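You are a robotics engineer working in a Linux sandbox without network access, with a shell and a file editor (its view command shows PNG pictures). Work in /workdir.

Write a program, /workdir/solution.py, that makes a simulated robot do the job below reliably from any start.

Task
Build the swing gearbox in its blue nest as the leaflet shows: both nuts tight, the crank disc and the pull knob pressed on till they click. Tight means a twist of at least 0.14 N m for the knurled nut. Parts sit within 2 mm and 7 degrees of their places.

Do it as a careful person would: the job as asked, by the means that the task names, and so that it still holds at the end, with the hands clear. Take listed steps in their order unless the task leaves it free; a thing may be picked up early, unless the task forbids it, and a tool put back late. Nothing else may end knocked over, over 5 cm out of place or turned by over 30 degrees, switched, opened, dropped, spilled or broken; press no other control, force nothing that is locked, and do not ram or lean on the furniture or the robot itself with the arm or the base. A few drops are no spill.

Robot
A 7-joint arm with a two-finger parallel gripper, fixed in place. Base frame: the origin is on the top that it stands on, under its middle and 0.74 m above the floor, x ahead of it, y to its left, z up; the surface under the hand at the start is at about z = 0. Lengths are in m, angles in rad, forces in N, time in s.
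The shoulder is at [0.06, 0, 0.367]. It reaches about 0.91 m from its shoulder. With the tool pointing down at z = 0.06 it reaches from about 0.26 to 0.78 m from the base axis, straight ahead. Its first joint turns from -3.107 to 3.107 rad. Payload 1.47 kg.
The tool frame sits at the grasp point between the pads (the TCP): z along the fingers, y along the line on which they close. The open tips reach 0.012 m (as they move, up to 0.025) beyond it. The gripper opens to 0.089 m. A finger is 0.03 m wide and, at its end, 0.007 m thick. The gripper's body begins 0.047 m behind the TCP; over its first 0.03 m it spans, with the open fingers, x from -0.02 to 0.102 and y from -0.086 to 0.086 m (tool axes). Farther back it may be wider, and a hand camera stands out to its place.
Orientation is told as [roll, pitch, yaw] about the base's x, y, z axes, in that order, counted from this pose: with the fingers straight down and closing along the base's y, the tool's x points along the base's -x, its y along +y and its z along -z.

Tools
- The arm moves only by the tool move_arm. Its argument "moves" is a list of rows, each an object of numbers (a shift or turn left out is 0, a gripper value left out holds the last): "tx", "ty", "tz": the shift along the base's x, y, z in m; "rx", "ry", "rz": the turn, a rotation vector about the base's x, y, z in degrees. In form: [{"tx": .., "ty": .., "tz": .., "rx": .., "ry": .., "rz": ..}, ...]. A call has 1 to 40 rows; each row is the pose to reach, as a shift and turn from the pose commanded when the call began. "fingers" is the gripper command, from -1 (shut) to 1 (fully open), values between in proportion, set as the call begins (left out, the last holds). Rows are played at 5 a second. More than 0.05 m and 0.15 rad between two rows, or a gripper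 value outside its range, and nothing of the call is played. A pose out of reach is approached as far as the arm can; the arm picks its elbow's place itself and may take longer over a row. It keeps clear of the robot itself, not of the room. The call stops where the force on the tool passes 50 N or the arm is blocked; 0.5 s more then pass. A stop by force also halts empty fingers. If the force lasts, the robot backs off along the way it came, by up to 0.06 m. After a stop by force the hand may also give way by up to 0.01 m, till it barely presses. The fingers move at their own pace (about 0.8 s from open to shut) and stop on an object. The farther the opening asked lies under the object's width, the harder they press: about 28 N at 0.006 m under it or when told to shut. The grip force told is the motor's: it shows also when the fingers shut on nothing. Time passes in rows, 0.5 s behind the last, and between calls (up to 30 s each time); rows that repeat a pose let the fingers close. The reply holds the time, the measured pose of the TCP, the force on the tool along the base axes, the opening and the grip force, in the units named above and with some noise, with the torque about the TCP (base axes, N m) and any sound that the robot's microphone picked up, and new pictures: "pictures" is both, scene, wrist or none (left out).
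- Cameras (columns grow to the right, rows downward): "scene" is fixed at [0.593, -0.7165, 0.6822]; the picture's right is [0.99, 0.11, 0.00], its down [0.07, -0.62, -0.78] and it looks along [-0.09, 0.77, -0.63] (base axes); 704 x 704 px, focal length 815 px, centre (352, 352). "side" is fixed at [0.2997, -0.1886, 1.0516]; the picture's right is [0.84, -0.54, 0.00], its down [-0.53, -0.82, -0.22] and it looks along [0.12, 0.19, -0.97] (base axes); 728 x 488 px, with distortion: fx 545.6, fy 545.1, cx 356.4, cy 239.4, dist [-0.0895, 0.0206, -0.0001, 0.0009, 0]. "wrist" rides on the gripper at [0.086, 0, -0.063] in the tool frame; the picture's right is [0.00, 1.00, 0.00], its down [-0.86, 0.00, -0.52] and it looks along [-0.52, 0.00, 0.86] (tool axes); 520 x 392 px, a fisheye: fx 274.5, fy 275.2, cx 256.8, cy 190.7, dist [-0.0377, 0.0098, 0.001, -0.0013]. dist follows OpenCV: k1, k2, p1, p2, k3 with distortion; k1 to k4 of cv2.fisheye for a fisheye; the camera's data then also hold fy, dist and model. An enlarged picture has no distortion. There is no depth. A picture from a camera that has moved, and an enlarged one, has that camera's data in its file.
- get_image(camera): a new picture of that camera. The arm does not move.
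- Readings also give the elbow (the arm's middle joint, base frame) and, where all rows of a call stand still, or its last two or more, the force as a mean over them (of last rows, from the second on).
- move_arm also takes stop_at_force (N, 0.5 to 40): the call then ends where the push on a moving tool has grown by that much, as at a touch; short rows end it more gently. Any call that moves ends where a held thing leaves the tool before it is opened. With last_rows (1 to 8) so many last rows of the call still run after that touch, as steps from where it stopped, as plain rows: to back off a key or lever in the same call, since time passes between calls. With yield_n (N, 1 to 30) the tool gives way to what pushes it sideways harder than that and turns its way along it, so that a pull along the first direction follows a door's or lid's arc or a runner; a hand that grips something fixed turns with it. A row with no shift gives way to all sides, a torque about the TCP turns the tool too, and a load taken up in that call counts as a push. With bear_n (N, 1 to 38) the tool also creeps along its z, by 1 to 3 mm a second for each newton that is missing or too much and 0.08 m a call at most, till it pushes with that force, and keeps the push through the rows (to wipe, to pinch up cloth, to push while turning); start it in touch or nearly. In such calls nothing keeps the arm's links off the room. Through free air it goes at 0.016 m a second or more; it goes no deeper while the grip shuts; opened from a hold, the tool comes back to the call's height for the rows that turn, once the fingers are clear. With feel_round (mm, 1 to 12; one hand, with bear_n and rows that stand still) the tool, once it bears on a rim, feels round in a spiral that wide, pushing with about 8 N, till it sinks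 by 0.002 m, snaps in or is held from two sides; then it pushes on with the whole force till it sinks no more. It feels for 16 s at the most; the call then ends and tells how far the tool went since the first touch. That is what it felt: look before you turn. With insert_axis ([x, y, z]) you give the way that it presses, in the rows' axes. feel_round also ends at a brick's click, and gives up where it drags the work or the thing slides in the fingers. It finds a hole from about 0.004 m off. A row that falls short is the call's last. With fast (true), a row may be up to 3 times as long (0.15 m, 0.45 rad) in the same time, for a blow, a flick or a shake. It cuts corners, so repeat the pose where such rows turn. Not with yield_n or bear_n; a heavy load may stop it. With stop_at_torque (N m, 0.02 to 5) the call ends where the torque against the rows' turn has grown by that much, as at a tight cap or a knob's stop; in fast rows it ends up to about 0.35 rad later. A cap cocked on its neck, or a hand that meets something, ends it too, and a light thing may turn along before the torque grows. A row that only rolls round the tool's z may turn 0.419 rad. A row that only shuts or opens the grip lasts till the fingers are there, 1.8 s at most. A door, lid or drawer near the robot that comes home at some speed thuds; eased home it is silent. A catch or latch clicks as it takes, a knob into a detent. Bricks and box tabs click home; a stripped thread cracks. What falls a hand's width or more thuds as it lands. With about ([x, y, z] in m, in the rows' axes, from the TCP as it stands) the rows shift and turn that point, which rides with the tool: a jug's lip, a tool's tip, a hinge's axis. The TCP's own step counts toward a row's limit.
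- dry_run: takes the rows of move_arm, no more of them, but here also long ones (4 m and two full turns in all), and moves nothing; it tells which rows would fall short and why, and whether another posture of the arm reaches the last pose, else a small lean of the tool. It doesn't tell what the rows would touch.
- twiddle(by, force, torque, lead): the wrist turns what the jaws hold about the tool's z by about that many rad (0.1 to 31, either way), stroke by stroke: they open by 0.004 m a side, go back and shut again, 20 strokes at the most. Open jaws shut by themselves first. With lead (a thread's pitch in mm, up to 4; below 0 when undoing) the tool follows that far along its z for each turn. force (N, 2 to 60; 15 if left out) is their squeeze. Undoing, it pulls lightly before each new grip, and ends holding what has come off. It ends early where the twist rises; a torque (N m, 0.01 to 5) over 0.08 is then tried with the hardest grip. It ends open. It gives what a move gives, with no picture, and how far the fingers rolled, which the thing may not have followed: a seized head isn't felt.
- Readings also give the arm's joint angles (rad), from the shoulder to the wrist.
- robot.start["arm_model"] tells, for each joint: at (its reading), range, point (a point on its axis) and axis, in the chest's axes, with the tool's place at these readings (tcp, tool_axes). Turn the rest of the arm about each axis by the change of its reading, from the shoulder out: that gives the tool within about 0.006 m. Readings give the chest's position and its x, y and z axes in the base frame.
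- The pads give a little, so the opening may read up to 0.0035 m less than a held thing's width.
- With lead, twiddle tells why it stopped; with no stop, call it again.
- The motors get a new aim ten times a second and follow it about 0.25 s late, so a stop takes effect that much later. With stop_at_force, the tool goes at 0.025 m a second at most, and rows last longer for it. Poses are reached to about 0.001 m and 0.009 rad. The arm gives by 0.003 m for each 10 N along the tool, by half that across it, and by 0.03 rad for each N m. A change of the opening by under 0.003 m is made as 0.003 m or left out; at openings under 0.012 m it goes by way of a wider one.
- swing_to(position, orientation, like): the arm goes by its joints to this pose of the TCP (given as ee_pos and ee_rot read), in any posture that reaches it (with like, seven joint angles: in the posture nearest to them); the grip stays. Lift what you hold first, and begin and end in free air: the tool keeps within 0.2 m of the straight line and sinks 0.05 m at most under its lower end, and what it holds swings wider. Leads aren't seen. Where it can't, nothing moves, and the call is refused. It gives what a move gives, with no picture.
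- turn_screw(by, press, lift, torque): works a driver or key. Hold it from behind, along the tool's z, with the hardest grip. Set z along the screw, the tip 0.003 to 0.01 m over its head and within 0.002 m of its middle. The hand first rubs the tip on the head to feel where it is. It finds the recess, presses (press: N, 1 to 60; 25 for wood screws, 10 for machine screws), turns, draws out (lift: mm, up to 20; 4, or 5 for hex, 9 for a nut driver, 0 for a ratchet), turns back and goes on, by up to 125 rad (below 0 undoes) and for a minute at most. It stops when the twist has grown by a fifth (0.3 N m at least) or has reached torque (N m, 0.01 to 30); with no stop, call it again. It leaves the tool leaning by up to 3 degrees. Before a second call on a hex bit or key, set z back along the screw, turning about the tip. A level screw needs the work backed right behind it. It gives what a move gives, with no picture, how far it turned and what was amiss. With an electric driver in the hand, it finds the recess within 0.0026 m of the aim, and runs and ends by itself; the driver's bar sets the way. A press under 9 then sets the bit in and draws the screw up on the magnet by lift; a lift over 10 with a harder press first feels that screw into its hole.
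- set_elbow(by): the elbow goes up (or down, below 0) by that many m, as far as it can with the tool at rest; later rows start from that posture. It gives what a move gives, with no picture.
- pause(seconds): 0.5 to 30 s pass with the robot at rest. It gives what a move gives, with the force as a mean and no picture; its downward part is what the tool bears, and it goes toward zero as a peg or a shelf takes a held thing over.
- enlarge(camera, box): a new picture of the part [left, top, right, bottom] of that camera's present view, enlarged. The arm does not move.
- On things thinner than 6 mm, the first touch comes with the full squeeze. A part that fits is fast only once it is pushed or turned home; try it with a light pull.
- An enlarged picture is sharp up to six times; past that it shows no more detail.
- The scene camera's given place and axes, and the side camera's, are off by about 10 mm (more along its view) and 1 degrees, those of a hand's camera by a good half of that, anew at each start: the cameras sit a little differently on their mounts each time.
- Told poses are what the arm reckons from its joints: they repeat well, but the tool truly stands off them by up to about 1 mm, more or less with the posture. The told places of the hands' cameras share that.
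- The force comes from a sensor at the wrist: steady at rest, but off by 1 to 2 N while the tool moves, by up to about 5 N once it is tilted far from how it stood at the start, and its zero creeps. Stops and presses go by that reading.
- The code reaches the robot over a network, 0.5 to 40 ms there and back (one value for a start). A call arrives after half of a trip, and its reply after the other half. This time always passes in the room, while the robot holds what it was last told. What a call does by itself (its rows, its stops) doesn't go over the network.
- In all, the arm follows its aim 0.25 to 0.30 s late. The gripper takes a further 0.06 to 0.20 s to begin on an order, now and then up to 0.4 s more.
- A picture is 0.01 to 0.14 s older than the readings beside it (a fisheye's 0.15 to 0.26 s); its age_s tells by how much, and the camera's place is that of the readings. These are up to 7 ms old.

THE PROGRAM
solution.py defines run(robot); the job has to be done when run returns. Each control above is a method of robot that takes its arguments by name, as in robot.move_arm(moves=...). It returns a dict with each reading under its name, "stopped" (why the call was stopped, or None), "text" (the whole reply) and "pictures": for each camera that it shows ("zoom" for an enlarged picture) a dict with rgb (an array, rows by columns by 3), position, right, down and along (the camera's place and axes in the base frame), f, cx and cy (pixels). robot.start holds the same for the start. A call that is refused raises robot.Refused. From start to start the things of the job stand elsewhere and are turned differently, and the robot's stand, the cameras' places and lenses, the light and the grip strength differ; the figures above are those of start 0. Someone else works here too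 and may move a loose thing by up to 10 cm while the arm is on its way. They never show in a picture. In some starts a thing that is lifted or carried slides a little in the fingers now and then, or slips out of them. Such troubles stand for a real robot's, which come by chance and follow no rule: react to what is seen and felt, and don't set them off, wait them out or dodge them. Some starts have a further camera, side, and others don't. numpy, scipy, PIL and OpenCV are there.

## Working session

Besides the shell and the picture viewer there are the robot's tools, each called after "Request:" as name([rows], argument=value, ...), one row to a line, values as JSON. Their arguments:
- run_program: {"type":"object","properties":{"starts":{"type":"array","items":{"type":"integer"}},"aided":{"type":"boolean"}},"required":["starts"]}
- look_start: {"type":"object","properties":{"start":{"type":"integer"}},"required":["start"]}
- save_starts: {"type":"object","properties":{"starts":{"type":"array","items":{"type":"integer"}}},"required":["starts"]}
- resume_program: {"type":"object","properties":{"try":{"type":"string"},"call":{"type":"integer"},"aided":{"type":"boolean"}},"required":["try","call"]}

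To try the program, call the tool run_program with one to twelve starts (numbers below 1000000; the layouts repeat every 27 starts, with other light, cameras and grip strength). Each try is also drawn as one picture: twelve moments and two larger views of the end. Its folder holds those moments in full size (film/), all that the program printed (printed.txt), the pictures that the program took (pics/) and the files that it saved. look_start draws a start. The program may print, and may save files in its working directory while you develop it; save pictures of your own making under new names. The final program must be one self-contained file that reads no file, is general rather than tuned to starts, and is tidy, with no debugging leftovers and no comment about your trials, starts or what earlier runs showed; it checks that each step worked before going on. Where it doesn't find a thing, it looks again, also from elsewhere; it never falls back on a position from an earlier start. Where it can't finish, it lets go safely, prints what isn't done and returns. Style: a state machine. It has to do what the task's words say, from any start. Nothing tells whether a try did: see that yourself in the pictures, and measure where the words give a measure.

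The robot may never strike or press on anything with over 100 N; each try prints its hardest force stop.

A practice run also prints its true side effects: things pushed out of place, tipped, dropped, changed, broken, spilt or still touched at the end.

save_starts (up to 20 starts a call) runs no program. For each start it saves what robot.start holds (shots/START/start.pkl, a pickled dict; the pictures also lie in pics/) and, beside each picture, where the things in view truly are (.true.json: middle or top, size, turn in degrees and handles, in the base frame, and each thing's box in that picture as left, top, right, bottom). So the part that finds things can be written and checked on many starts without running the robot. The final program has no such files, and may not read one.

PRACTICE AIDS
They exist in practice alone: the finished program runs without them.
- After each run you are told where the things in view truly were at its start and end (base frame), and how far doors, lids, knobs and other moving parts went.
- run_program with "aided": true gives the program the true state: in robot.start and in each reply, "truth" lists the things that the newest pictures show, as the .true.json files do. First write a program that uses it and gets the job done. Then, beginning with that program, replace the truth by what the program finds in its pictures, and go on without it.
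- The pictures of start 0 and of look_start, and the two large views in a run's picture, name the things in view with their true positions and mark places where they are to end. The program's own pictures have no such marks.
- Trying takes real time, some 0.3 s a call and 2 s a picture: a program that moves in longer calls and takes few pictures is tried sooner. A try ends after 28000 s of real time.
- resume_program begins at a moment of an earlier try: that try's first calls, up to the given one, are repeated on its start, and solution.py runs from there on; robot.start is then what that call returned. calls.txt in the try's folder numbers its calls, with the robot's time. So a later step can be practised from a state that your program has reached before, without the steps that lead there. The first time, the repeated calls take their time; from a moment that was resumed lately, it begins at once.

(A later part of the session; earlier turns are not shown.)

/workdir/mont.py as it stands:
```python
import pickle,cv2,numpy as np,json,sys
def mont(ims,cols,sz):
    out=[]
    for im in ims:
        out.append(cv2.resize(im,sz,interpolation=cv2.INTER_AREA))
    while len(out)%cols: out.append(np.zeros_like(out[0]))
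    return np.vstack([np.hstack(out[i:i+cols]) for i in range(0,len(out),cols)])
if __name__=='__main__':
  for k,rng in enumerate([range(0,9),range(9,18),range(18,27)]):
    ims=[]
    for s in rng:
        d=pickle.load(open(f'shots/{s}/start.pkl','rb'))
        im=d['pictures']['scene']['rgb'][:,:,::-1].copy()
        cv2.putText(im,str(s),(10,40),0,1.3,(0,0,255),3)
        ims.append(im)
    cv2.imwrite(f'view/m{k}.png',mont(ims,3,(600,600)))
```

```bash
cd /workdir; cat src/d_arm.py src/e_eyes.py; cat dev/off.py dev/t_dims2.py
```

```text
# ---------------------------------------------------------------- the arm

class Chain:
    """The arm's kinematics, for many postures at once."""

    FLIP = 2.65                                 # the fifth joint with the wrist flipped, for near work

    def __init__(self, start):
        model, chest = start['arm_model'], np.array(start['chest position'])
        self.zero = np.array(model['at'])
        self.points = np.array(model['point']) + chest
        self.axes = unit(np.array(model['axis']))
        self.tool = frame(*model['tool_axes'], model['tcp'] + chest)
        self.low, self.high = np.array(model['range']).T
        self.low[3] = 0.33                      # the elbow stays on this side of straight
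        self.twists = np.zeros((7, 4, 4))
        for twist, point, axis in zip(self.twists, self.points, self.axes):
            twist[:3, :3] = np.cross(np.eye(3), axis)
            twist[:3, 3] = np.cross(point, axis)

    def forward(self, q):
        """The tool's poses, and a point and the direction of each joint's axis."""
        T = np.tile(np.eye(4), (len(q), 1, 1))
        points, axes = [], []
        for i, twist in enumerate(self.twists):
            points.append(T[:, :3, :3] @ self.points[i] + T[:, :3, 3])
            axes.append(T[:, :3, :3] @ self.axes[i])
            a = (q[:, i] - self.zero[i])[:, None, None]
            T = T @ (np.eye(4) + np.sin(a) * twist + (1 - np.cos(a)) * twist @ twist)
        return T @ self.tool, np.stack(points, 1), np.stack(axes, 1)

    def postures(self, tools):
        """The ways to reach tool poses, with the wrist plain or flipped: the pose's index, joints, strain."""
        tools = np.asarray(tools)
        bearing = np.arctan2(tools[:, 1, 3], tools[:, 0, 3] - SHOULDER[0])
        upright = Rotation.from_rotvec(np.cross(-tools[:, :3, 2], Z)).apply(tools[:, :3, 0])
        roll = bearing - np.arctan2(upright[:, 1], upright[:, 0])
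        seeds = []
        for flip, bend in [(0, 0.8), (self.FLIP, -0.5), (-self.FLIP, -0.5)]:
            seeds.append(np.tile([0, 0.3, 0, 2.1, flip, bend, 0], (len(tools), 1)))
            seeds[-1][:, 0], seeds[-1][:, 6] = bearing, wrap(roll - flip)
        index = np.tile(np.arange(len(tools)), 3)
        q, strain = self.solve(tools[index], np.vstack(seeds))
        found = np.isfinite(strain)
        return index[found], q[found], strain[found]

    def solve(self, tools, seeds):
        """Joint angles for tool poses, near the seeds, and their strain (infinite if out of reach)."""
        tools = np.asarray(tools)
        q = seeds + np.zeros((len(tools), 7))
        margin = np.array([0.2, 0.2, 0.2, 0.2, 0.2, 0.2, 0.25])
        weight = np.array([0, 0, 0.4, 0, 0.2, 0, 0])
        flipped = np.abs(q[:, 4]) > np.pi / 2
        easy = np.outer(flipped * np.sign(q[:, 4]) * self.FLIP, np.arange(7) == 4)
        for _ in range(30):
            T, points, axes = self.forward(q)
            miss = np.hstack([400 * (tools[:, :3, 3] - T[:, :3, 3]),
                              50 * np.cross(T[:, :3, :3], tools[:, :3, :3], axis=1).sum(2)])
            J = np.concatenate([400 * np.cross(axes, T[:, None, :3, 3] - points), 100 * axes], 2)
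            excess = q - np.clip(q, self.low + margin, self.high - margin)
            stiffness = weight + 0.05 + 150 * (excess != 0)
            step = np.linalg.solve(J @ J.transpose(0, 2, 1) + stiffness[:, None] * np.eye(7),
                                   J @ miss[..., None] - (weight * (q - easy) + 150 * excess)[..., None])[..., 0]
            q = q + step * np.minimum(1, 0.25 / (np.abs(step).max(1, keepdims=True) + 1e-9))
            if np.abs(step).max() < 2e-3:
                break
        strain = (3 * weight * (q - easy) ** 2 + 150 * excess ** 2).sum(1) + 0.6 * flipped
        strain += 3 * np.maximum(0.9 - q[:, 3], 0) ** 2 + 10 * np.maximum(q[:, 3] - 2.8, 0) ** 2
        reached = (np.linalg.norm(miss, axis=1) < 0.5) & (np.abs(q[:, 2]) < 0.9)
        reached &= np.all((q > self.low + 0.08) & (q < self.high - 0.08), 1)
        return q, np.where(reached, strain, np.inf)

    def link_balls(self, q):
        """Centres and radii of balls that cover the forearm and the wrist."""
        points = self.forward(q)[1]
        forearm = [points[:, 3] + s * (points[:, 4] - points[:, 3]) for s in np.linspace(0, 0.8, 5)]
        return np.stack(forearm + [points[:, 4], points[:, 6]], 1), np.array([0.06] * 5 + [0.07, 0.055])


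class Trouble(Exception):
    """A step that did not work; the state machine decides what follows."""


class Arm:
    """Moves the hand, clear of what is known to stand about."""

    CLUTTER = 0.040                             # no loose part stands higher
    MARGIN = 0.015

    def __init__(self, robot):
        self.robot = robot
        self.chain = Chain(robot.start)
        self.furniture = []                     # bodies that the whole arm keeps clear of
        self.work = []                          # bodies that the hand only passes over
        self.load = None                        # the held body, in the tool's frame
        self.read(robot.start)

    def read(self, reply):
        self.tool = pose(reply['ee_pos'], Rotation.from_euler('xyz', reply['ee_rot']).as_rotvec()) @ DOWN
        self.q = np.array(reply['joint angles'])
        self.opening, self.squeeze = reply['opening'], reply['gripper_force']
        self.force = np.array(reply['wrist_force'])
        return reply

    def play(self, tools, **options):
        """Plays rows through these poses. They are counted from the measured pose, which undoes its sag."""
        rows = [dict(zip(('tx', 'ty', 'tz', 'rx', 'ry', 'rz'),
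                         np.r_[T[:3, 3] - self.tool[:3, 3], turn_between(self.tool, T) / DEG].tolist()))
                for T in tools]
        if 'opening' in options:
            options['fingers'] = float(np.clip(2 * options.pop('opening') / FULL_OPENING - 1, -1, 1))
        return self.read(self.robot.move_arm(moves=rows, **options))

    def line(self, goal, step=0.03, rest=0, **options):
        """Goes straight to a pose."""
        turn, shift = turn_between(self.tool, goal), goal[:3, 3] - self.tool[:3, 3]
        count = int(np.clip(np.ceil(max(np.linalg.norm(shift) / step, np.linalg.norm(turn) / 0.14)), 1, 36))
        shares = np.r_[np.arange(1, count + 1) / count, np.ones(rest)]
        return self.play([shifted(turned(self.tool, s * turn), s * shift) for s in shares], **options)

    def stay(self, rows, **options):
        return self.play([self.tool] * rows, **options)

    def settle(self, goal):
        """Trims the pose till the measured one is the goal."""
        for _ in range(3):
            if gap_between(self.tool, goal) < 0.2 * MM and np.linalg.norm(turn_between(self.tool, goal)) < 0.25 * DEG:
                break
            self.line(goal)

    def balls(self, opening, load):
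        balls = hand_balls(opening)
        if load is not None:
            points = load.points[::max(1, len(load.points) // 50)]
            balls = np.vstack([balls, np.c_[points, np.zeros(len(points))]])
        return balls

    def room(self, tools, opening, bodies, floor=-1.0, load=None):
        """The least gap between the hand, at each pose, and these bodies or a level floor."""
        tools, balls = np.asarray(tools), self.balls(opening, load)
        centres = balls[:, :3] @ tools[:, :3, :3].transpose(0, 2, 1) + tools[:, None, :3, 3]
        gaps = centres[..., 2] - floor
        for body in bodies:
            gaps = np.minimum(gaps, body.distance(centres))
        return (gaps - balls[:, 3]).min(1)

    def arm_room(self, q):
        centres, radii = self.chain.link_balls(q)
        gaps = centres[..., 2] - self.CLUTTER
        for body in self.furniture + ROBOT[::2]:
            gaps = np.minimum(gaps, body.distance(centres))
        return (gaps - radii).min(1)

    def free_room(self, q, opening):
        """The gap in free air at each posture; over the bench a small one counts as enough."""
        tools = self.chain.forward(q)[0]
        low = self.room(tools, opening, self.work, self.CLUTTER, self.load) + self.MARGIN - 3 * MM
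        beside = self.room(tools, opening, self.furniture + ROBOT, load=self.load)
        return np.minimum.reduce([low, beside, self.arm_room(q)])

    def route(self, start, end):
        """Postures to swing through from start to end, or None."""
        needed = min(self.MARGIN, *self.free_room(np.array([start, end]), self.opening) - 2 * MM)
        for vias in self.detours(start, end):
            stops = np.array([start, *vias, end])
            legs = np.linspace(stops[:-1], stops[1:], 48, axis=1)
            tips = [self.chain.forward(leg)[0][:, :3, 3] for leg in legs]
            direct = all(np.linalg.norm(p - np.linspace(p[0], p[-1], len(p)), axis=1).max() < 0.16
                         and p[:, 2].min() > min(p[0, 2], p[-1, 2]) - 0.035 for p in tips)
            if direct and self.free_room(np.vstack(legs), self.opening).min() >= needed:
                return stops[1:]
        return None

    def detours(self, start, end):
        """Ever wider ways between two postures, as lists of postures on the way."""
        yield []
        for rise, shares in [(0.015, [0.5]), (0.04, [0.5]), (0.03, [0.3, 0.7]), (0.09, [0.5]), (0.05, [0, 0.5, 1]),
                             (0.12, [0.1, 0.5, 0.9]), (0.2, [0, 0.5, 1]), (0.3, [0, 0.5, 1])]:
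            share = np.array(shares)[:, None]
            seeds = start + share * (end - start)
            tools = self.chain.forward(seeds)[0]
            ends = self.chain.forward(np.array([start, end]))[0][:, 2, 3]
            tools[:, 2, 3] = ends[0] + share[:, 0] * (ends[1] - ends[0]) + rise
            for out in (0, 0.06, -0.06, -0.15):
                vias, strain = self.chain.solve([shifted(T, out * outward(T[:3, 3])) for T in tools], seeds)
                if np.isfinite(strain).all():
                    yield vias

    def travel(self, goal, q):
        """Goes through free air to a pose, in the posture q. Tells whether there was a way."""
        if np.abs(q - self.q).max() < 0.35 and gap_between(self.tool, goal) < 0.02:
            self.line(goal)
            return True
        stops = self.route(self.q, q)
        if stops is None:
            return False
        for tool, like in zip([*self.chain.forward(stops)[0][:-1], goal], stops):
            orientation = Rotation.from_matrix((tool @ DOWN)[:3, :3]).as_euler('xyz')
            try:
                reply = self.robot.swing_to(position=tool[:3, 3].tolist(), orientation=orientation.tolist(),
                                            like=like.tolist())
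            except self.robot.Refused:
                return False
            if self.read(reply)['stopped']:
                raise Trouble('stopped on the way: ' + reply['stopped'])
        return gap_between(self.tool, goal) < 5 * MM

    def effort(self, q):
        """Roughly the seconds that it takes to get to each posture."""
        return 1.5 * np.abs(q - self.q).max(-1)

    def reach_best(self, tools, costs):
        """Travels to the cheapest of these poses that is free and in reach; gives its index."""
        tools = np.asarray(tools)
        index, q, strain = self.chain.postures(tools)
        costs = np.asarray(costs)[index] + strain + 0.3 * self.effort(q)
        costs[self.free_room(q, self.opening) < 0.8 * self.MARGIN] = np.inf
        for i in np.argsort(costs)[:8]:
            if np.isfinite(costs[i]) and self.travel(tools[index[i]], q[i]):
                return index[i]
        raise Trouble('found no way to a free pose')


# ---------------------------------------------------------------- the cameras

class Eyes:
    """Takes pictures, and brings the hand's camera to where it sees a point."""

    def __init__(self, robot, arm):
        self.robot, self.arm = robot, arm
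        self.first = {name: View(picture) for name, picture in robot.start['pictures'].items()}
        self.lens = self.first['wrist']
        self.fixed = [name for name in self.first if name != 'wrist']
        self.mount = inverse(arm.tool) @ self.lens.told     # the hand's camera in the tool's frame, as told
        self.trim = pose()                                  # and how it really sits against that
        self.mat = self.lens.mat
        self.on_hand(self.lens)

    def on_hand(self, view):
        view.eye = view.told @ self.trim
        view.tool = view.told @ inverse(self.mount)
        view.hand = [Body(hand_shape(self.arm.opening), view.tool)]
        return view

    def picture(self, camera='wrist'):
        picture = self.robot.get_image(camera=camera)['pictures'][camera]
        return self.on_hand(View(picture, self.mat)) if camera == 'wrist' else View(picture, self.first[camera].mat)

    def close_up(self, point, radius):
        """An enlarged picture, by the hand's camera, of a ball round a point."""
        seen = apply(inverse(self.arm.tool @ self.mount @ self.trim), point)
        half = np.clip(self.lens.focal[0] * np.arctan(radius / np.linalg.norm(seen)), 44, self.lens.size[1] / 2 - 2)
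        middle = np.clip(self.lens.pixels(seen), half, self.lens.size - half)
        reply = self.robot.enlarge(camera='wrist', box=np.r_[middle - half, middle + half].tolist())
        return self.on_hand(View(reply['pictures']['zoom'], self.mat))

    def go_and_see(self, point, distance, angles, dislike=lambda tool, eye: 0.0):
        """Brings the camera to that distance from a point, which it sees at one of these angles to the tool."""
        tools, costs = [], []
        for yaw, angle, lean in itertools.product(np.arange(0, 360, 20), angles, (0, 15, 30, 45)):
            tool = pose(turn=np.cross(outward(point), Z) * lean * DEG) @ flat(0, 0, 0, yaw * DEG) @ DOWN
            sight = tool[:3, :3] @ [-np.sin(angle * DEG), 0, np.cos(angle * DEG)]
            eye = point - distance * sight
            tool = shifted(tool, eye - apply(tool, self.mount[:3, 3]))
            tools.append((tool, eye))
            costs.append(0.04 * lean + 10 * max(0, 0.7 + sight[2]) + dislike(tool, eye))
        eyes = np.array([eye for _, eye in tools])
        lines = np.linspace(eyes, np.tile(point, (len(eyes), 1)), 40)[:-5]
        for body in self.arm.furniture + ROBOT:
            costs = np.where(body.distance(lines).min(0) < 12 * MM, np.inf, costs)
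        self.arm.reach_best([tool for tool, _ in tools], costs)
import pickle,time,glob,sys,json
sys.path.insert(0,'/workdir')
for f in sorted(glob.glob('/workdir/src/[a-z]_*.py')): exec(compile(open(f).read(),f,'exec'))
from mont import mont
np.set_printoptions(precision=2,suppress=True,linewidth=170)
def load(run): return pickle.load(open(glob.glob(f'/workdir/runs/{run}*')[0]+'/log.pkl','rb'))
def draw(view,bodies,blockers=(),k=2,txt=None,im=None,col=(255,0,255)):
    if im is None: im=cv2.resize(view.rgb[:,:,::-1],None,fx=k,fy=k,interpolation=cv2.INTER_CUBIC)
    for b in bodies:
        T=inverse(view.eye)@b.pose
        e=Edges(view,b,list(bodies)+list(blockers),[T,T])
        for p in e.pixels: cv2.circle(im,tuple(np.int32((p+0.5)*k*16-8)),int(k*10),col,-1,cv2.LINE_AA,4)
    if txt: cv2.putText(im,txt,(5,14*k),0,0.45*k,(0,0,255),2)
    return im
def tool_of(r): return pose(r[0])@frame(*r[1].T,(0,0,0))
from dev.dims import *
from functools import lru_cache
def calib(V,P0,tr0=np.eye(4),k=1):
    def scene(x):
        trim=tr0@pose(x[:3],x[3:6]); N=P0@flat(x[6],x[7],0,x[8])
        return [(v,v.told@trim,Body(s,N)) for v in V for s in (NEST,PLATE)]
    x,s=fit(scene,np.array([5e-3]*3+[0.5*DEG]*3+[3e-3,3e-3,2*DEG])*k,[Body(PLATE,P0),Body(NEST,P0)]); print(x[:3]*1e3,x[3:6]/DEG,x[6:8]*1e3,x[8]/DEG,s)
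    return tr0@pose(x[:3],x[3:6]),P0@flat(x[6],x[7],0,x[8])
if __name__=='__main__':
  tr,P0=calib(views_of('007',lambda t:t=='plate')+views_of('005'),flat(0.3356,0.3019,0,0),np.load('dev/trim3.npy'),0.3); np.save('dev/trim3.npy',tr)
  V=views_of('007',trim=tr); L=load('007')
  M={'crank':('crank gear',dict(r=18.6,z1=4.5,r2=6,z2=17.5,r3=4.5,z3=25.5,r4=3,z4=33.3,t=2.2),lambda d:Shape(piece(0,d.z1,d.r),piece(d.z1,d.z2,d.r2),piece(d.z2,d.z3,d.r3),piece(d.z3,d.z4,d.r4),piece(d.z4,d.z4+0.8,d.r4,top=d.t))),
 'idler':('idler gear',dict(r0=7.6,z0=5,r=17.7,z1=10,r2=6,z2=19,h=2.2),lambda d:Shape(piece(0,d.z0,d.r0),piece(d.z0,d.z1,d.r),piece(d.z1,d.z2,d.r2),piece(0,d.z2,d.h,hole=True))),
 'wormgear':('worm gear',dict(r0=8.4,z0=10,r=13.7,z1=18,r3=4.5,z3=26,r4=3,z4=35.2,t=2.2),lambda d:Shape(piece(0,d.z0,d.r0),piece(d.z0,d.z1,d.r),piece(d.z1,d.z3,d.r3),piece(d.z3,d.z4,d.r4),piece(d.z4,d.z4+0.8,d.r4,top=d.t))),
 'worm':('steel worm',dict(l=21,r=3,l2=12,r2=4.2),lambda d:Shape(piece(-d.l,d.l,d.r),piece(-d.l2,d.l2,d.r2))),
 'nut':('knurled nut',dict(r0=6,z0=3,r=8.5,z1=12,h=2.9),lambda d:Shape(piece(0,d.z0,d.r0),piece(d.z0,d.z1,d.r),piece(0,d.z1,d.h,hole=True))),
 'knob':('pull knob',dict(r0=6,z0=8.5,r=9.5,z1=18,z2=20,t=7.5),lambda d:Shape(piece(0,d.z0,d.r0),piece(d.z0,d.z1,d.r),piece(d.z1,d.z2,d.r,top=d.t))),
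 'disc':('crank disc',dict(r=12.5,z1=9,z2=11,t=11),lambda d:Shape(piece(0,d.z1,d.r),piece(d.z1,d.z2,d.r,top=d.t))),
 'cover':('gearbox cover',dict(x=116,y=58,r=6,z=26,lx=-47,lw=12,ll=24,lz=26.8,h=4.8,h2=2.8),lambda d:Shape(piece(0,d.z,d.r,size=(d.x,d.y)),piece(d.z,d.lz,size=(d.lw,d.ll),at=(d.lx,0)),*[piece(23,d.z,d.h,at=(x,0),hole=True) for x in(-26,26)],*[piece(23,d.z,d.h2,at=a,hole=True) for a in STUDS]))}
  ims=[]
  for tag,(name,D,mk) in M.items():
    vs=[v for v in V if v.tag==tag]; K=list(D)
    f=lru_cache(99)(lambda t:mk(type('d',(),dict(zip(K,t)))))
    c=vs[0].ground([260,260],0.01)
    ts=[t for n,_,r in L[max(0,vs[0].i-3):vs[0].i+1] for t in r.get('truth',[]) if t['name']==name]; t=min(ts,key=lambda t:np.linalg.norm(t['centre']-c))
    B=flat(*t['centre'][:2],0,t['yaw']*DEG)
    if tag=='worm': B=B@pose((0,0,0.0045),(np.pi/2,0,0))
    b,s=fit_body(Body(f(tuple(D.values())),B),vs,[2e-3,2e-3,1e-3],[3*DEG,3*DEG,3*DEG]); B=b.pose
    def scene(x):
        S=f(tuple(np.array(list(D.values()))+x[:len(K)])); y=x[len(K):]
        return [(v,v.told@tr,Body(S,shifted(turned(B,y[3:]),y[:3])),[]) for v in vs]
    import io,contextlib
    with contextlib.redirect_stdout(io.StringIO()): x,sd=fit_dims(scene,[0.5]*len(K)+[5e-4]*3+[1*DEG]*3,5)
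    b2=scene(x)[0][2]
    print(tag,'support',round(s,2),t['centre'],b2.pose[:3,3]*1e3,angle_between(b2.pose[:3,2],Z)/DEG,{k:(round(D[k]+a,2),round(s,2)) for k,a,s in zip(K,x,sd)})
    ims+=[draw(v,[b2]) for v in vs]
  cv2.imwrite('view/a.png',mont(ims,4,(500,500)))
```

```bash
cd /workdir; cat dev/layouts.py; cat dev/lg.py; cat dev/base.py | head -120; ls runs; ls runs/009*; cat dev/pr.sh; cat mont.py
```

```text
import json,numpy as np,glob,pickle
from dev.base import rz
LAY={}
for s in range(40):
    T=LAY.setdefault(s%27,{})
    for c in ['scene','side','wrist']:
        try: j=json.load(open(f'/workdir/shots/{s}/pics/000_{c}.true.json'))
        except: continue
        for t in j['things']:
            n=t['name']
            if n=='knurled nut':
                if n in T and np.linalg.norm(np.array(T[n]['centre'])-t['centre'])>0.01: n='knurled nut2'
            T.setdefault(n,t)
if __name__=='__main__':
  for s,T in LAY.items():
    o=f'{s:2d} '
    if 'gearbox leaflet' in T:
        l=T['gearbox leaflet']; R=rz(np.radians(l['yaw'])); c=np.array(l['centre'])
        for n,t in sorted(T.items()):
            d=R.T@(np.array(t['centre'])-c)*1e3
            if n=='gearbox plate': o=o[:3]+f"PL({d[0]:.0f},{d[1]:.0f},{t['yaw']-l['yaw']:.0f}) "+o[3:]
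            elif n!='gearbox leaflet' and abs(d[0])<330 and d[1]>-190: o+=f"{n}({d[0]:.0f},{d[1]:.0f}) "
        o+=' robot '+str(np.round((R.T@(np.array([0.06,0,0])-c))[:2]*1e3))
    print(o)
import pickle,cv2,numpy as np,sys
sys.path.insert(0,'/workdir')
from mont import mont
def load(run):
    import glob
    return pickle.load(open(glob.glob(f'/workdir/runs/{run}_*')[0]+'/log.pkl','rb'))
def zooms(L,tag=None):
    return [(i,t,r['pictures']['zoom'],r['pose']) for i,(n,t,r) in enumerate(L) if n=='zoom' and (tag is None or t==tag)]
def bgr(c): return c['rgb'][:,:,::-1].copy()
from scipy.spatial.transform import Rotation as Rot
def cam(c,d):
    C=np.array([c['right'],c['down'],c['along']]).T
    C2=C@Rot.from_rotvec(d[3:]).as_matrix()
    o=dict(c); o['position']=c['position']+C@d[:3]; o['right'],o['down'],o['along']=C2.T
    return o
def rect(c,O,U,V,ur,vr,k=14,grid=5):
    from dev.base import project
    u=np.arange(ur[0]*k,ur[1]*k)/k; v=np.arange(vr[1]*k,vr[0]*k,-1)/k
    uu,vv=np.meshgrid(u,v)
    X=np.array(O)+1e-3*(uu[...,None]*np.array(U)+vv[...,None]*np.array(V))
    m=project(c,X.reshape(-1,3)).reshape(uu.shape+(2,)).astype(np.float32)
    im=cv2.remap(bgr(c),m[...,0],m[...,1],cv2.INTER_CUBIC)
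    im=(255*(im/255.)**0.7).astype(np.uint8)
    o=im.copy()
    for a in range(int(np.ceil(ur[0])),int(ur[1])+1):
        x=int((a-ur[0])*k)
        if a%grid==0: cv2.line(o,(x,0),(x,im.shape[0]),(255,0,255),1); cv2.putText(im,str(a),(x+2,12),0,0.45,(255,255,255),1); cv2.putText(o,str(a),(x+2,12),0,0.45,(255,255,255),1)
    for a in range(int(np.ceil(vr[0])),int(vr[1])+1):
        y=int((vr[1]-a)*k)
        if a%grid==0: cv2.line(o,(0,y),(im.shape[1],y),(255,0,255),1); cv2.putText(im,str(a),(2,y-2),0,0.45,(255,255,255),1); cv2.putText(o,str(a),(2,y-2),0,0.45,(255,255,255),1)
    return cv2.addWeighted(im,0.55,o,0.45,0)
import numpy as np, cv2, pickle, time
from scipy.spatial.transform import Rotation as Rot
DOWN=np.diag([-1.,1.,-1.])
def wrap(a): return (a+np.pi)%(2*np.pi)-np.pi
def rz(a): return Rot.from_rotvec([0,0,a]).as_matrix()
def ry(a): return Rot.from_rotvec([0,a,0]).as_matrix()
def rx(a): return Rot.from_rotvec([a,0,0]).as_matrix()
def down(yaw): return rz(yaw)@DOWN
def rpy_of(R): return Rot.from_matrix(R@DOWN.T).as_euler('xyz')
def R_of(rpy): return Rot.from_euler('xyz',rpy).as_matrix()@DOWN
class Kin:
    def __init__(s,start):
        m=start['arm_model']; s.at=np.array(m['at']); s.rng=np.array(m['range'])
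        c=np.array(start['chest position'])
        s.pt=np.array(m['point'])+c; s.ax=np.array(m['axis']); s.ax/=np.linalg.norm(s.ax,axis=1)[:,None]
        s.tcp=np.array(m['tcp'])+c; s.R=np.array(m['tool_axes']).T
    def fk(s,q):
        R=np.eye(3); t=np.zeros(3); P=[];A=[]
        for i in range(7):
            P.append(R@s.pt[i]+t); A.append(R@s.ax[i])
            Q=Rot.from_rotvec(s.ax[i]*(q[i]-s.at[i])).as_matrix()
            t=R@(s.pt[i]-Q@s.pt[i])+t; R=R@Q
        return R@s.tcp+t,R@s.R,np.array(P),np.array(A)
    def ik(s,p,R):
        az=np.arctan2(p[1],p[0]-0.06); yaw=rpy_of(R)[2]
        q=np.array([az,0.2,0,1.9,0,1.0,wrap(az-yaw+np.pi)])
        free=[0,1,3,4,5,6]
        for _ in range(100):
            x,Q,P,A=s.fk(q)
            e=np.r_[p-x,0.3*Rot.from_matrix(R@Q.T).as_rotvec()]
            if np.linalg.norm(e)<1e-4: return q
            J=np.vstack([np.cross(A,x-P).T,0.3*A.T])[:,free]
            d=J.T@np.linalg.solve(J@J.T+1e-4*np.eye(6),e)
            q[free]+=d*min(1,0.3/np.abs(d).max())
        return None
class Arm:
    def __init__(s,robot):
        s.r=robot; s.kin=Kin(robot.start); s.log=[]; s.note('start',robot.start); s.sync()
    def note(s,name,r,tag=''):
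        s.last=r
        if 'ee_pos' in r:
            s.p=np.array(r['ee_pos']); s.R=R_of(r['ee_rot']); s.q=np.array(r['joint angles']); s.state=r
        s.log.append((name,tag,{k:v for k,v in r.items()}))
        return r
    def sync(s): s.cp=s.p.copy(); s.cR=s.R.copy()
    def show(s,tag=''):
        r=s.state
        print(len(s.log)-1,tag,'t',r['clock'],'p',r['ee_pos'],'rot',r['ee_rot'],'err',np.round((s.p-s.cp)*1e3,1),'F',r['wrist_force'],'T',r['ft_torque'],'o',r['opening'],r['gripper_force'],'q',r['joint angles'],r['stopped'],{k:v for k,v in r.items() if k not in('clock','ee_pos','ee_rot','wrist_force','ft_torque','opening','gripper_force','joint angles','stopped','text','pictures','truth','elbow','chest position','chest axes','arm_model')})
    def rows(s,poses):
        out=[]
        for p,R in poses:
            d=p-s.cp; w=np.degrees(Rot.from_matrix(R@s.cR.T).as_rotvec())
            out.append(dict(zip(('tx','ty','tz','rx','ry','rz'),map(float,np.r_[d,w]))))
        return out
    def play(s,poses,**kw):
        r=s.note('move',s.r.move_arm(moves=s.rows(poses),**kw))
        s.cp,s.cR=poses[-1][0].copy(),poses[-1][1].copy()
        s.show(str(kw))
        if r['stopped'] or 'bear_n' in kw: s.sync()
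        return r
    def line(s,p,R=None,step=0.04,turn=0.14,hold=0,**kw):
        p=np.array(p,float); R=s.cR if R is None else R
        w=Rot.from_matrix(R@s.cR.T).as_rotvec()
        n=max(1,int(np.ceil(max(np.linalg.norm(p-s.cp)/step,np.linalg.norm(w)/turn))))
        poses=[(s.cp+(p-s.cp)*k/n,Rot.from_rotvec(w*k/n).as_matrix()@s.cR) for k in range(1,n+1)]
        poses+=[poses[-1]]*hold
        for i in range(0,len(poses),40):
            r=s.play(poses[i:i+40],**kw)
            if r['stopped']: break
        return r
    def swing(s,p,R):
        q=s.kin.ik(np.array(p,float),R)
        r=s.note('swing',s.r.swing_to(position=list(map(float,p)),orientation=list(map(float,rpy_of(R))),like=list(map(float,q))))
        s.cp=np.array(p,float); s.cR=R.copy(); s.show('swing '+str(np.round(q,2)))
        return r
    def grip(s,width,hold=5):
        return s.play([(s.cp,s.cR)]*hold,fingers=float(np.clip(2*width/0.089-1,-1,1)))
    def image(s,cam='wrist',tag=''):
        return s.note('image',s.r.get_image(camera=cam),tag)['pictures'][cam]
    def zoom(s,box,cam='wrist',tag=''):
        r=s.r.enlarge(camera=cam,box=[float(b) for b in box])
        r=dict(r); r['pose']=(s.p.copy(),s.R.copy(),s.q.copy())
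        return s.note('zoom',r,tag)['pictures']['zoom']
    def save(s): pickle.dump(s.log,open('log.pkl','wb'))
def project(c,X):
    X=np.atleast_2d(X)-c['position']
    v=np.stack([X@c['right'],X@c['down'],X@c['along']],-1)
    if c.get('model')=='fisheye':
        r=np.hypot(v[:,0],v[:,1]); th=np.arctan2(r,v[:,2]); k=c['dist']
        s=th*(1+k[0]*th**2+k[1]*th**4+k[2]*th**6+k[3]*th**8)/np.maximum(r,1e-9)
        return np.stack([c['f']*s*v[:,0]+c['cx'],c['fy']*s*v[:,1]+c['cy']],-1)
    return np.stack([c['f']*v[:,0]/v[:,2]+c['cx'],c.get('fy',c['f'])*v[:,1]/v[:,2]+c['cy']],-1)
def tip(o): return 0.059098+np.sqrt(0.055**2-(o/2-0.008997)**2)+0.061-0.15
def zoom_at(a,w,X,half,tag):
    u=project(w,X)[0]; d=np.linalg.norm(X-w['position'])
    h=min(195,max(43,half/d*275))
    u=np.clip(u,[h,h],[520-h,392-h])
    return a.zoom([u[0]-h,u[1]-h,u[0]+h,u[1]+h],tag=tag)
002_start1
004_start4
005_start3
006_start3
007_start3
008_start23
009_start0
calls.txt
film
film.png
log.pkl
pics
printed.txt
solution.py
sed -e 's/"joints allow[^]]*\]//; s/, .stops so far[^}]*}//; s/.stopped in row [0-9]*.: ".*//; s/the force on the tool changed by as much as was asked.*got/FORCE/; s/.size.: \[[^]]*\], //g; s/ q \[[^]]*\]//; s/ T \[[^]]*\]//; s/None//' /workdir/runs/$1_*/printed.txt | cut -c1-${2:-230}
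import pickle,cv2,numpy as np,json,sys
def mont(ims,cols,sz):
    out=[]
    for im in ims:
        out.append(cv2.resize(im,sz,interpolation=cv2.INTER_AREA))
    while len(out)%cols: out.append(np.zeros_like(out[0]))
    return np.vstack([np.hstack(out[i:i+cols]) for i in range(0,len(out),cols)])
if __name__=='__main__':
  for k,rng in enumerate([range(0,9),range(9,18),range(18,27)]):
    ims=[]
    for s in rng:
        d=pickle.load(open(f'shots/{s}/start.pkl','rb'))
        im=d['pictures']['scene']['rgb'][:,:,::-1].copy()
        cv2.putText(im,str(s),(10,40),0,1.3,(0,0,255),3)
        ims.append(im)
    cv2.imwrite(f'view/m{k}.png',mont(ims,3,(600,600)))
```

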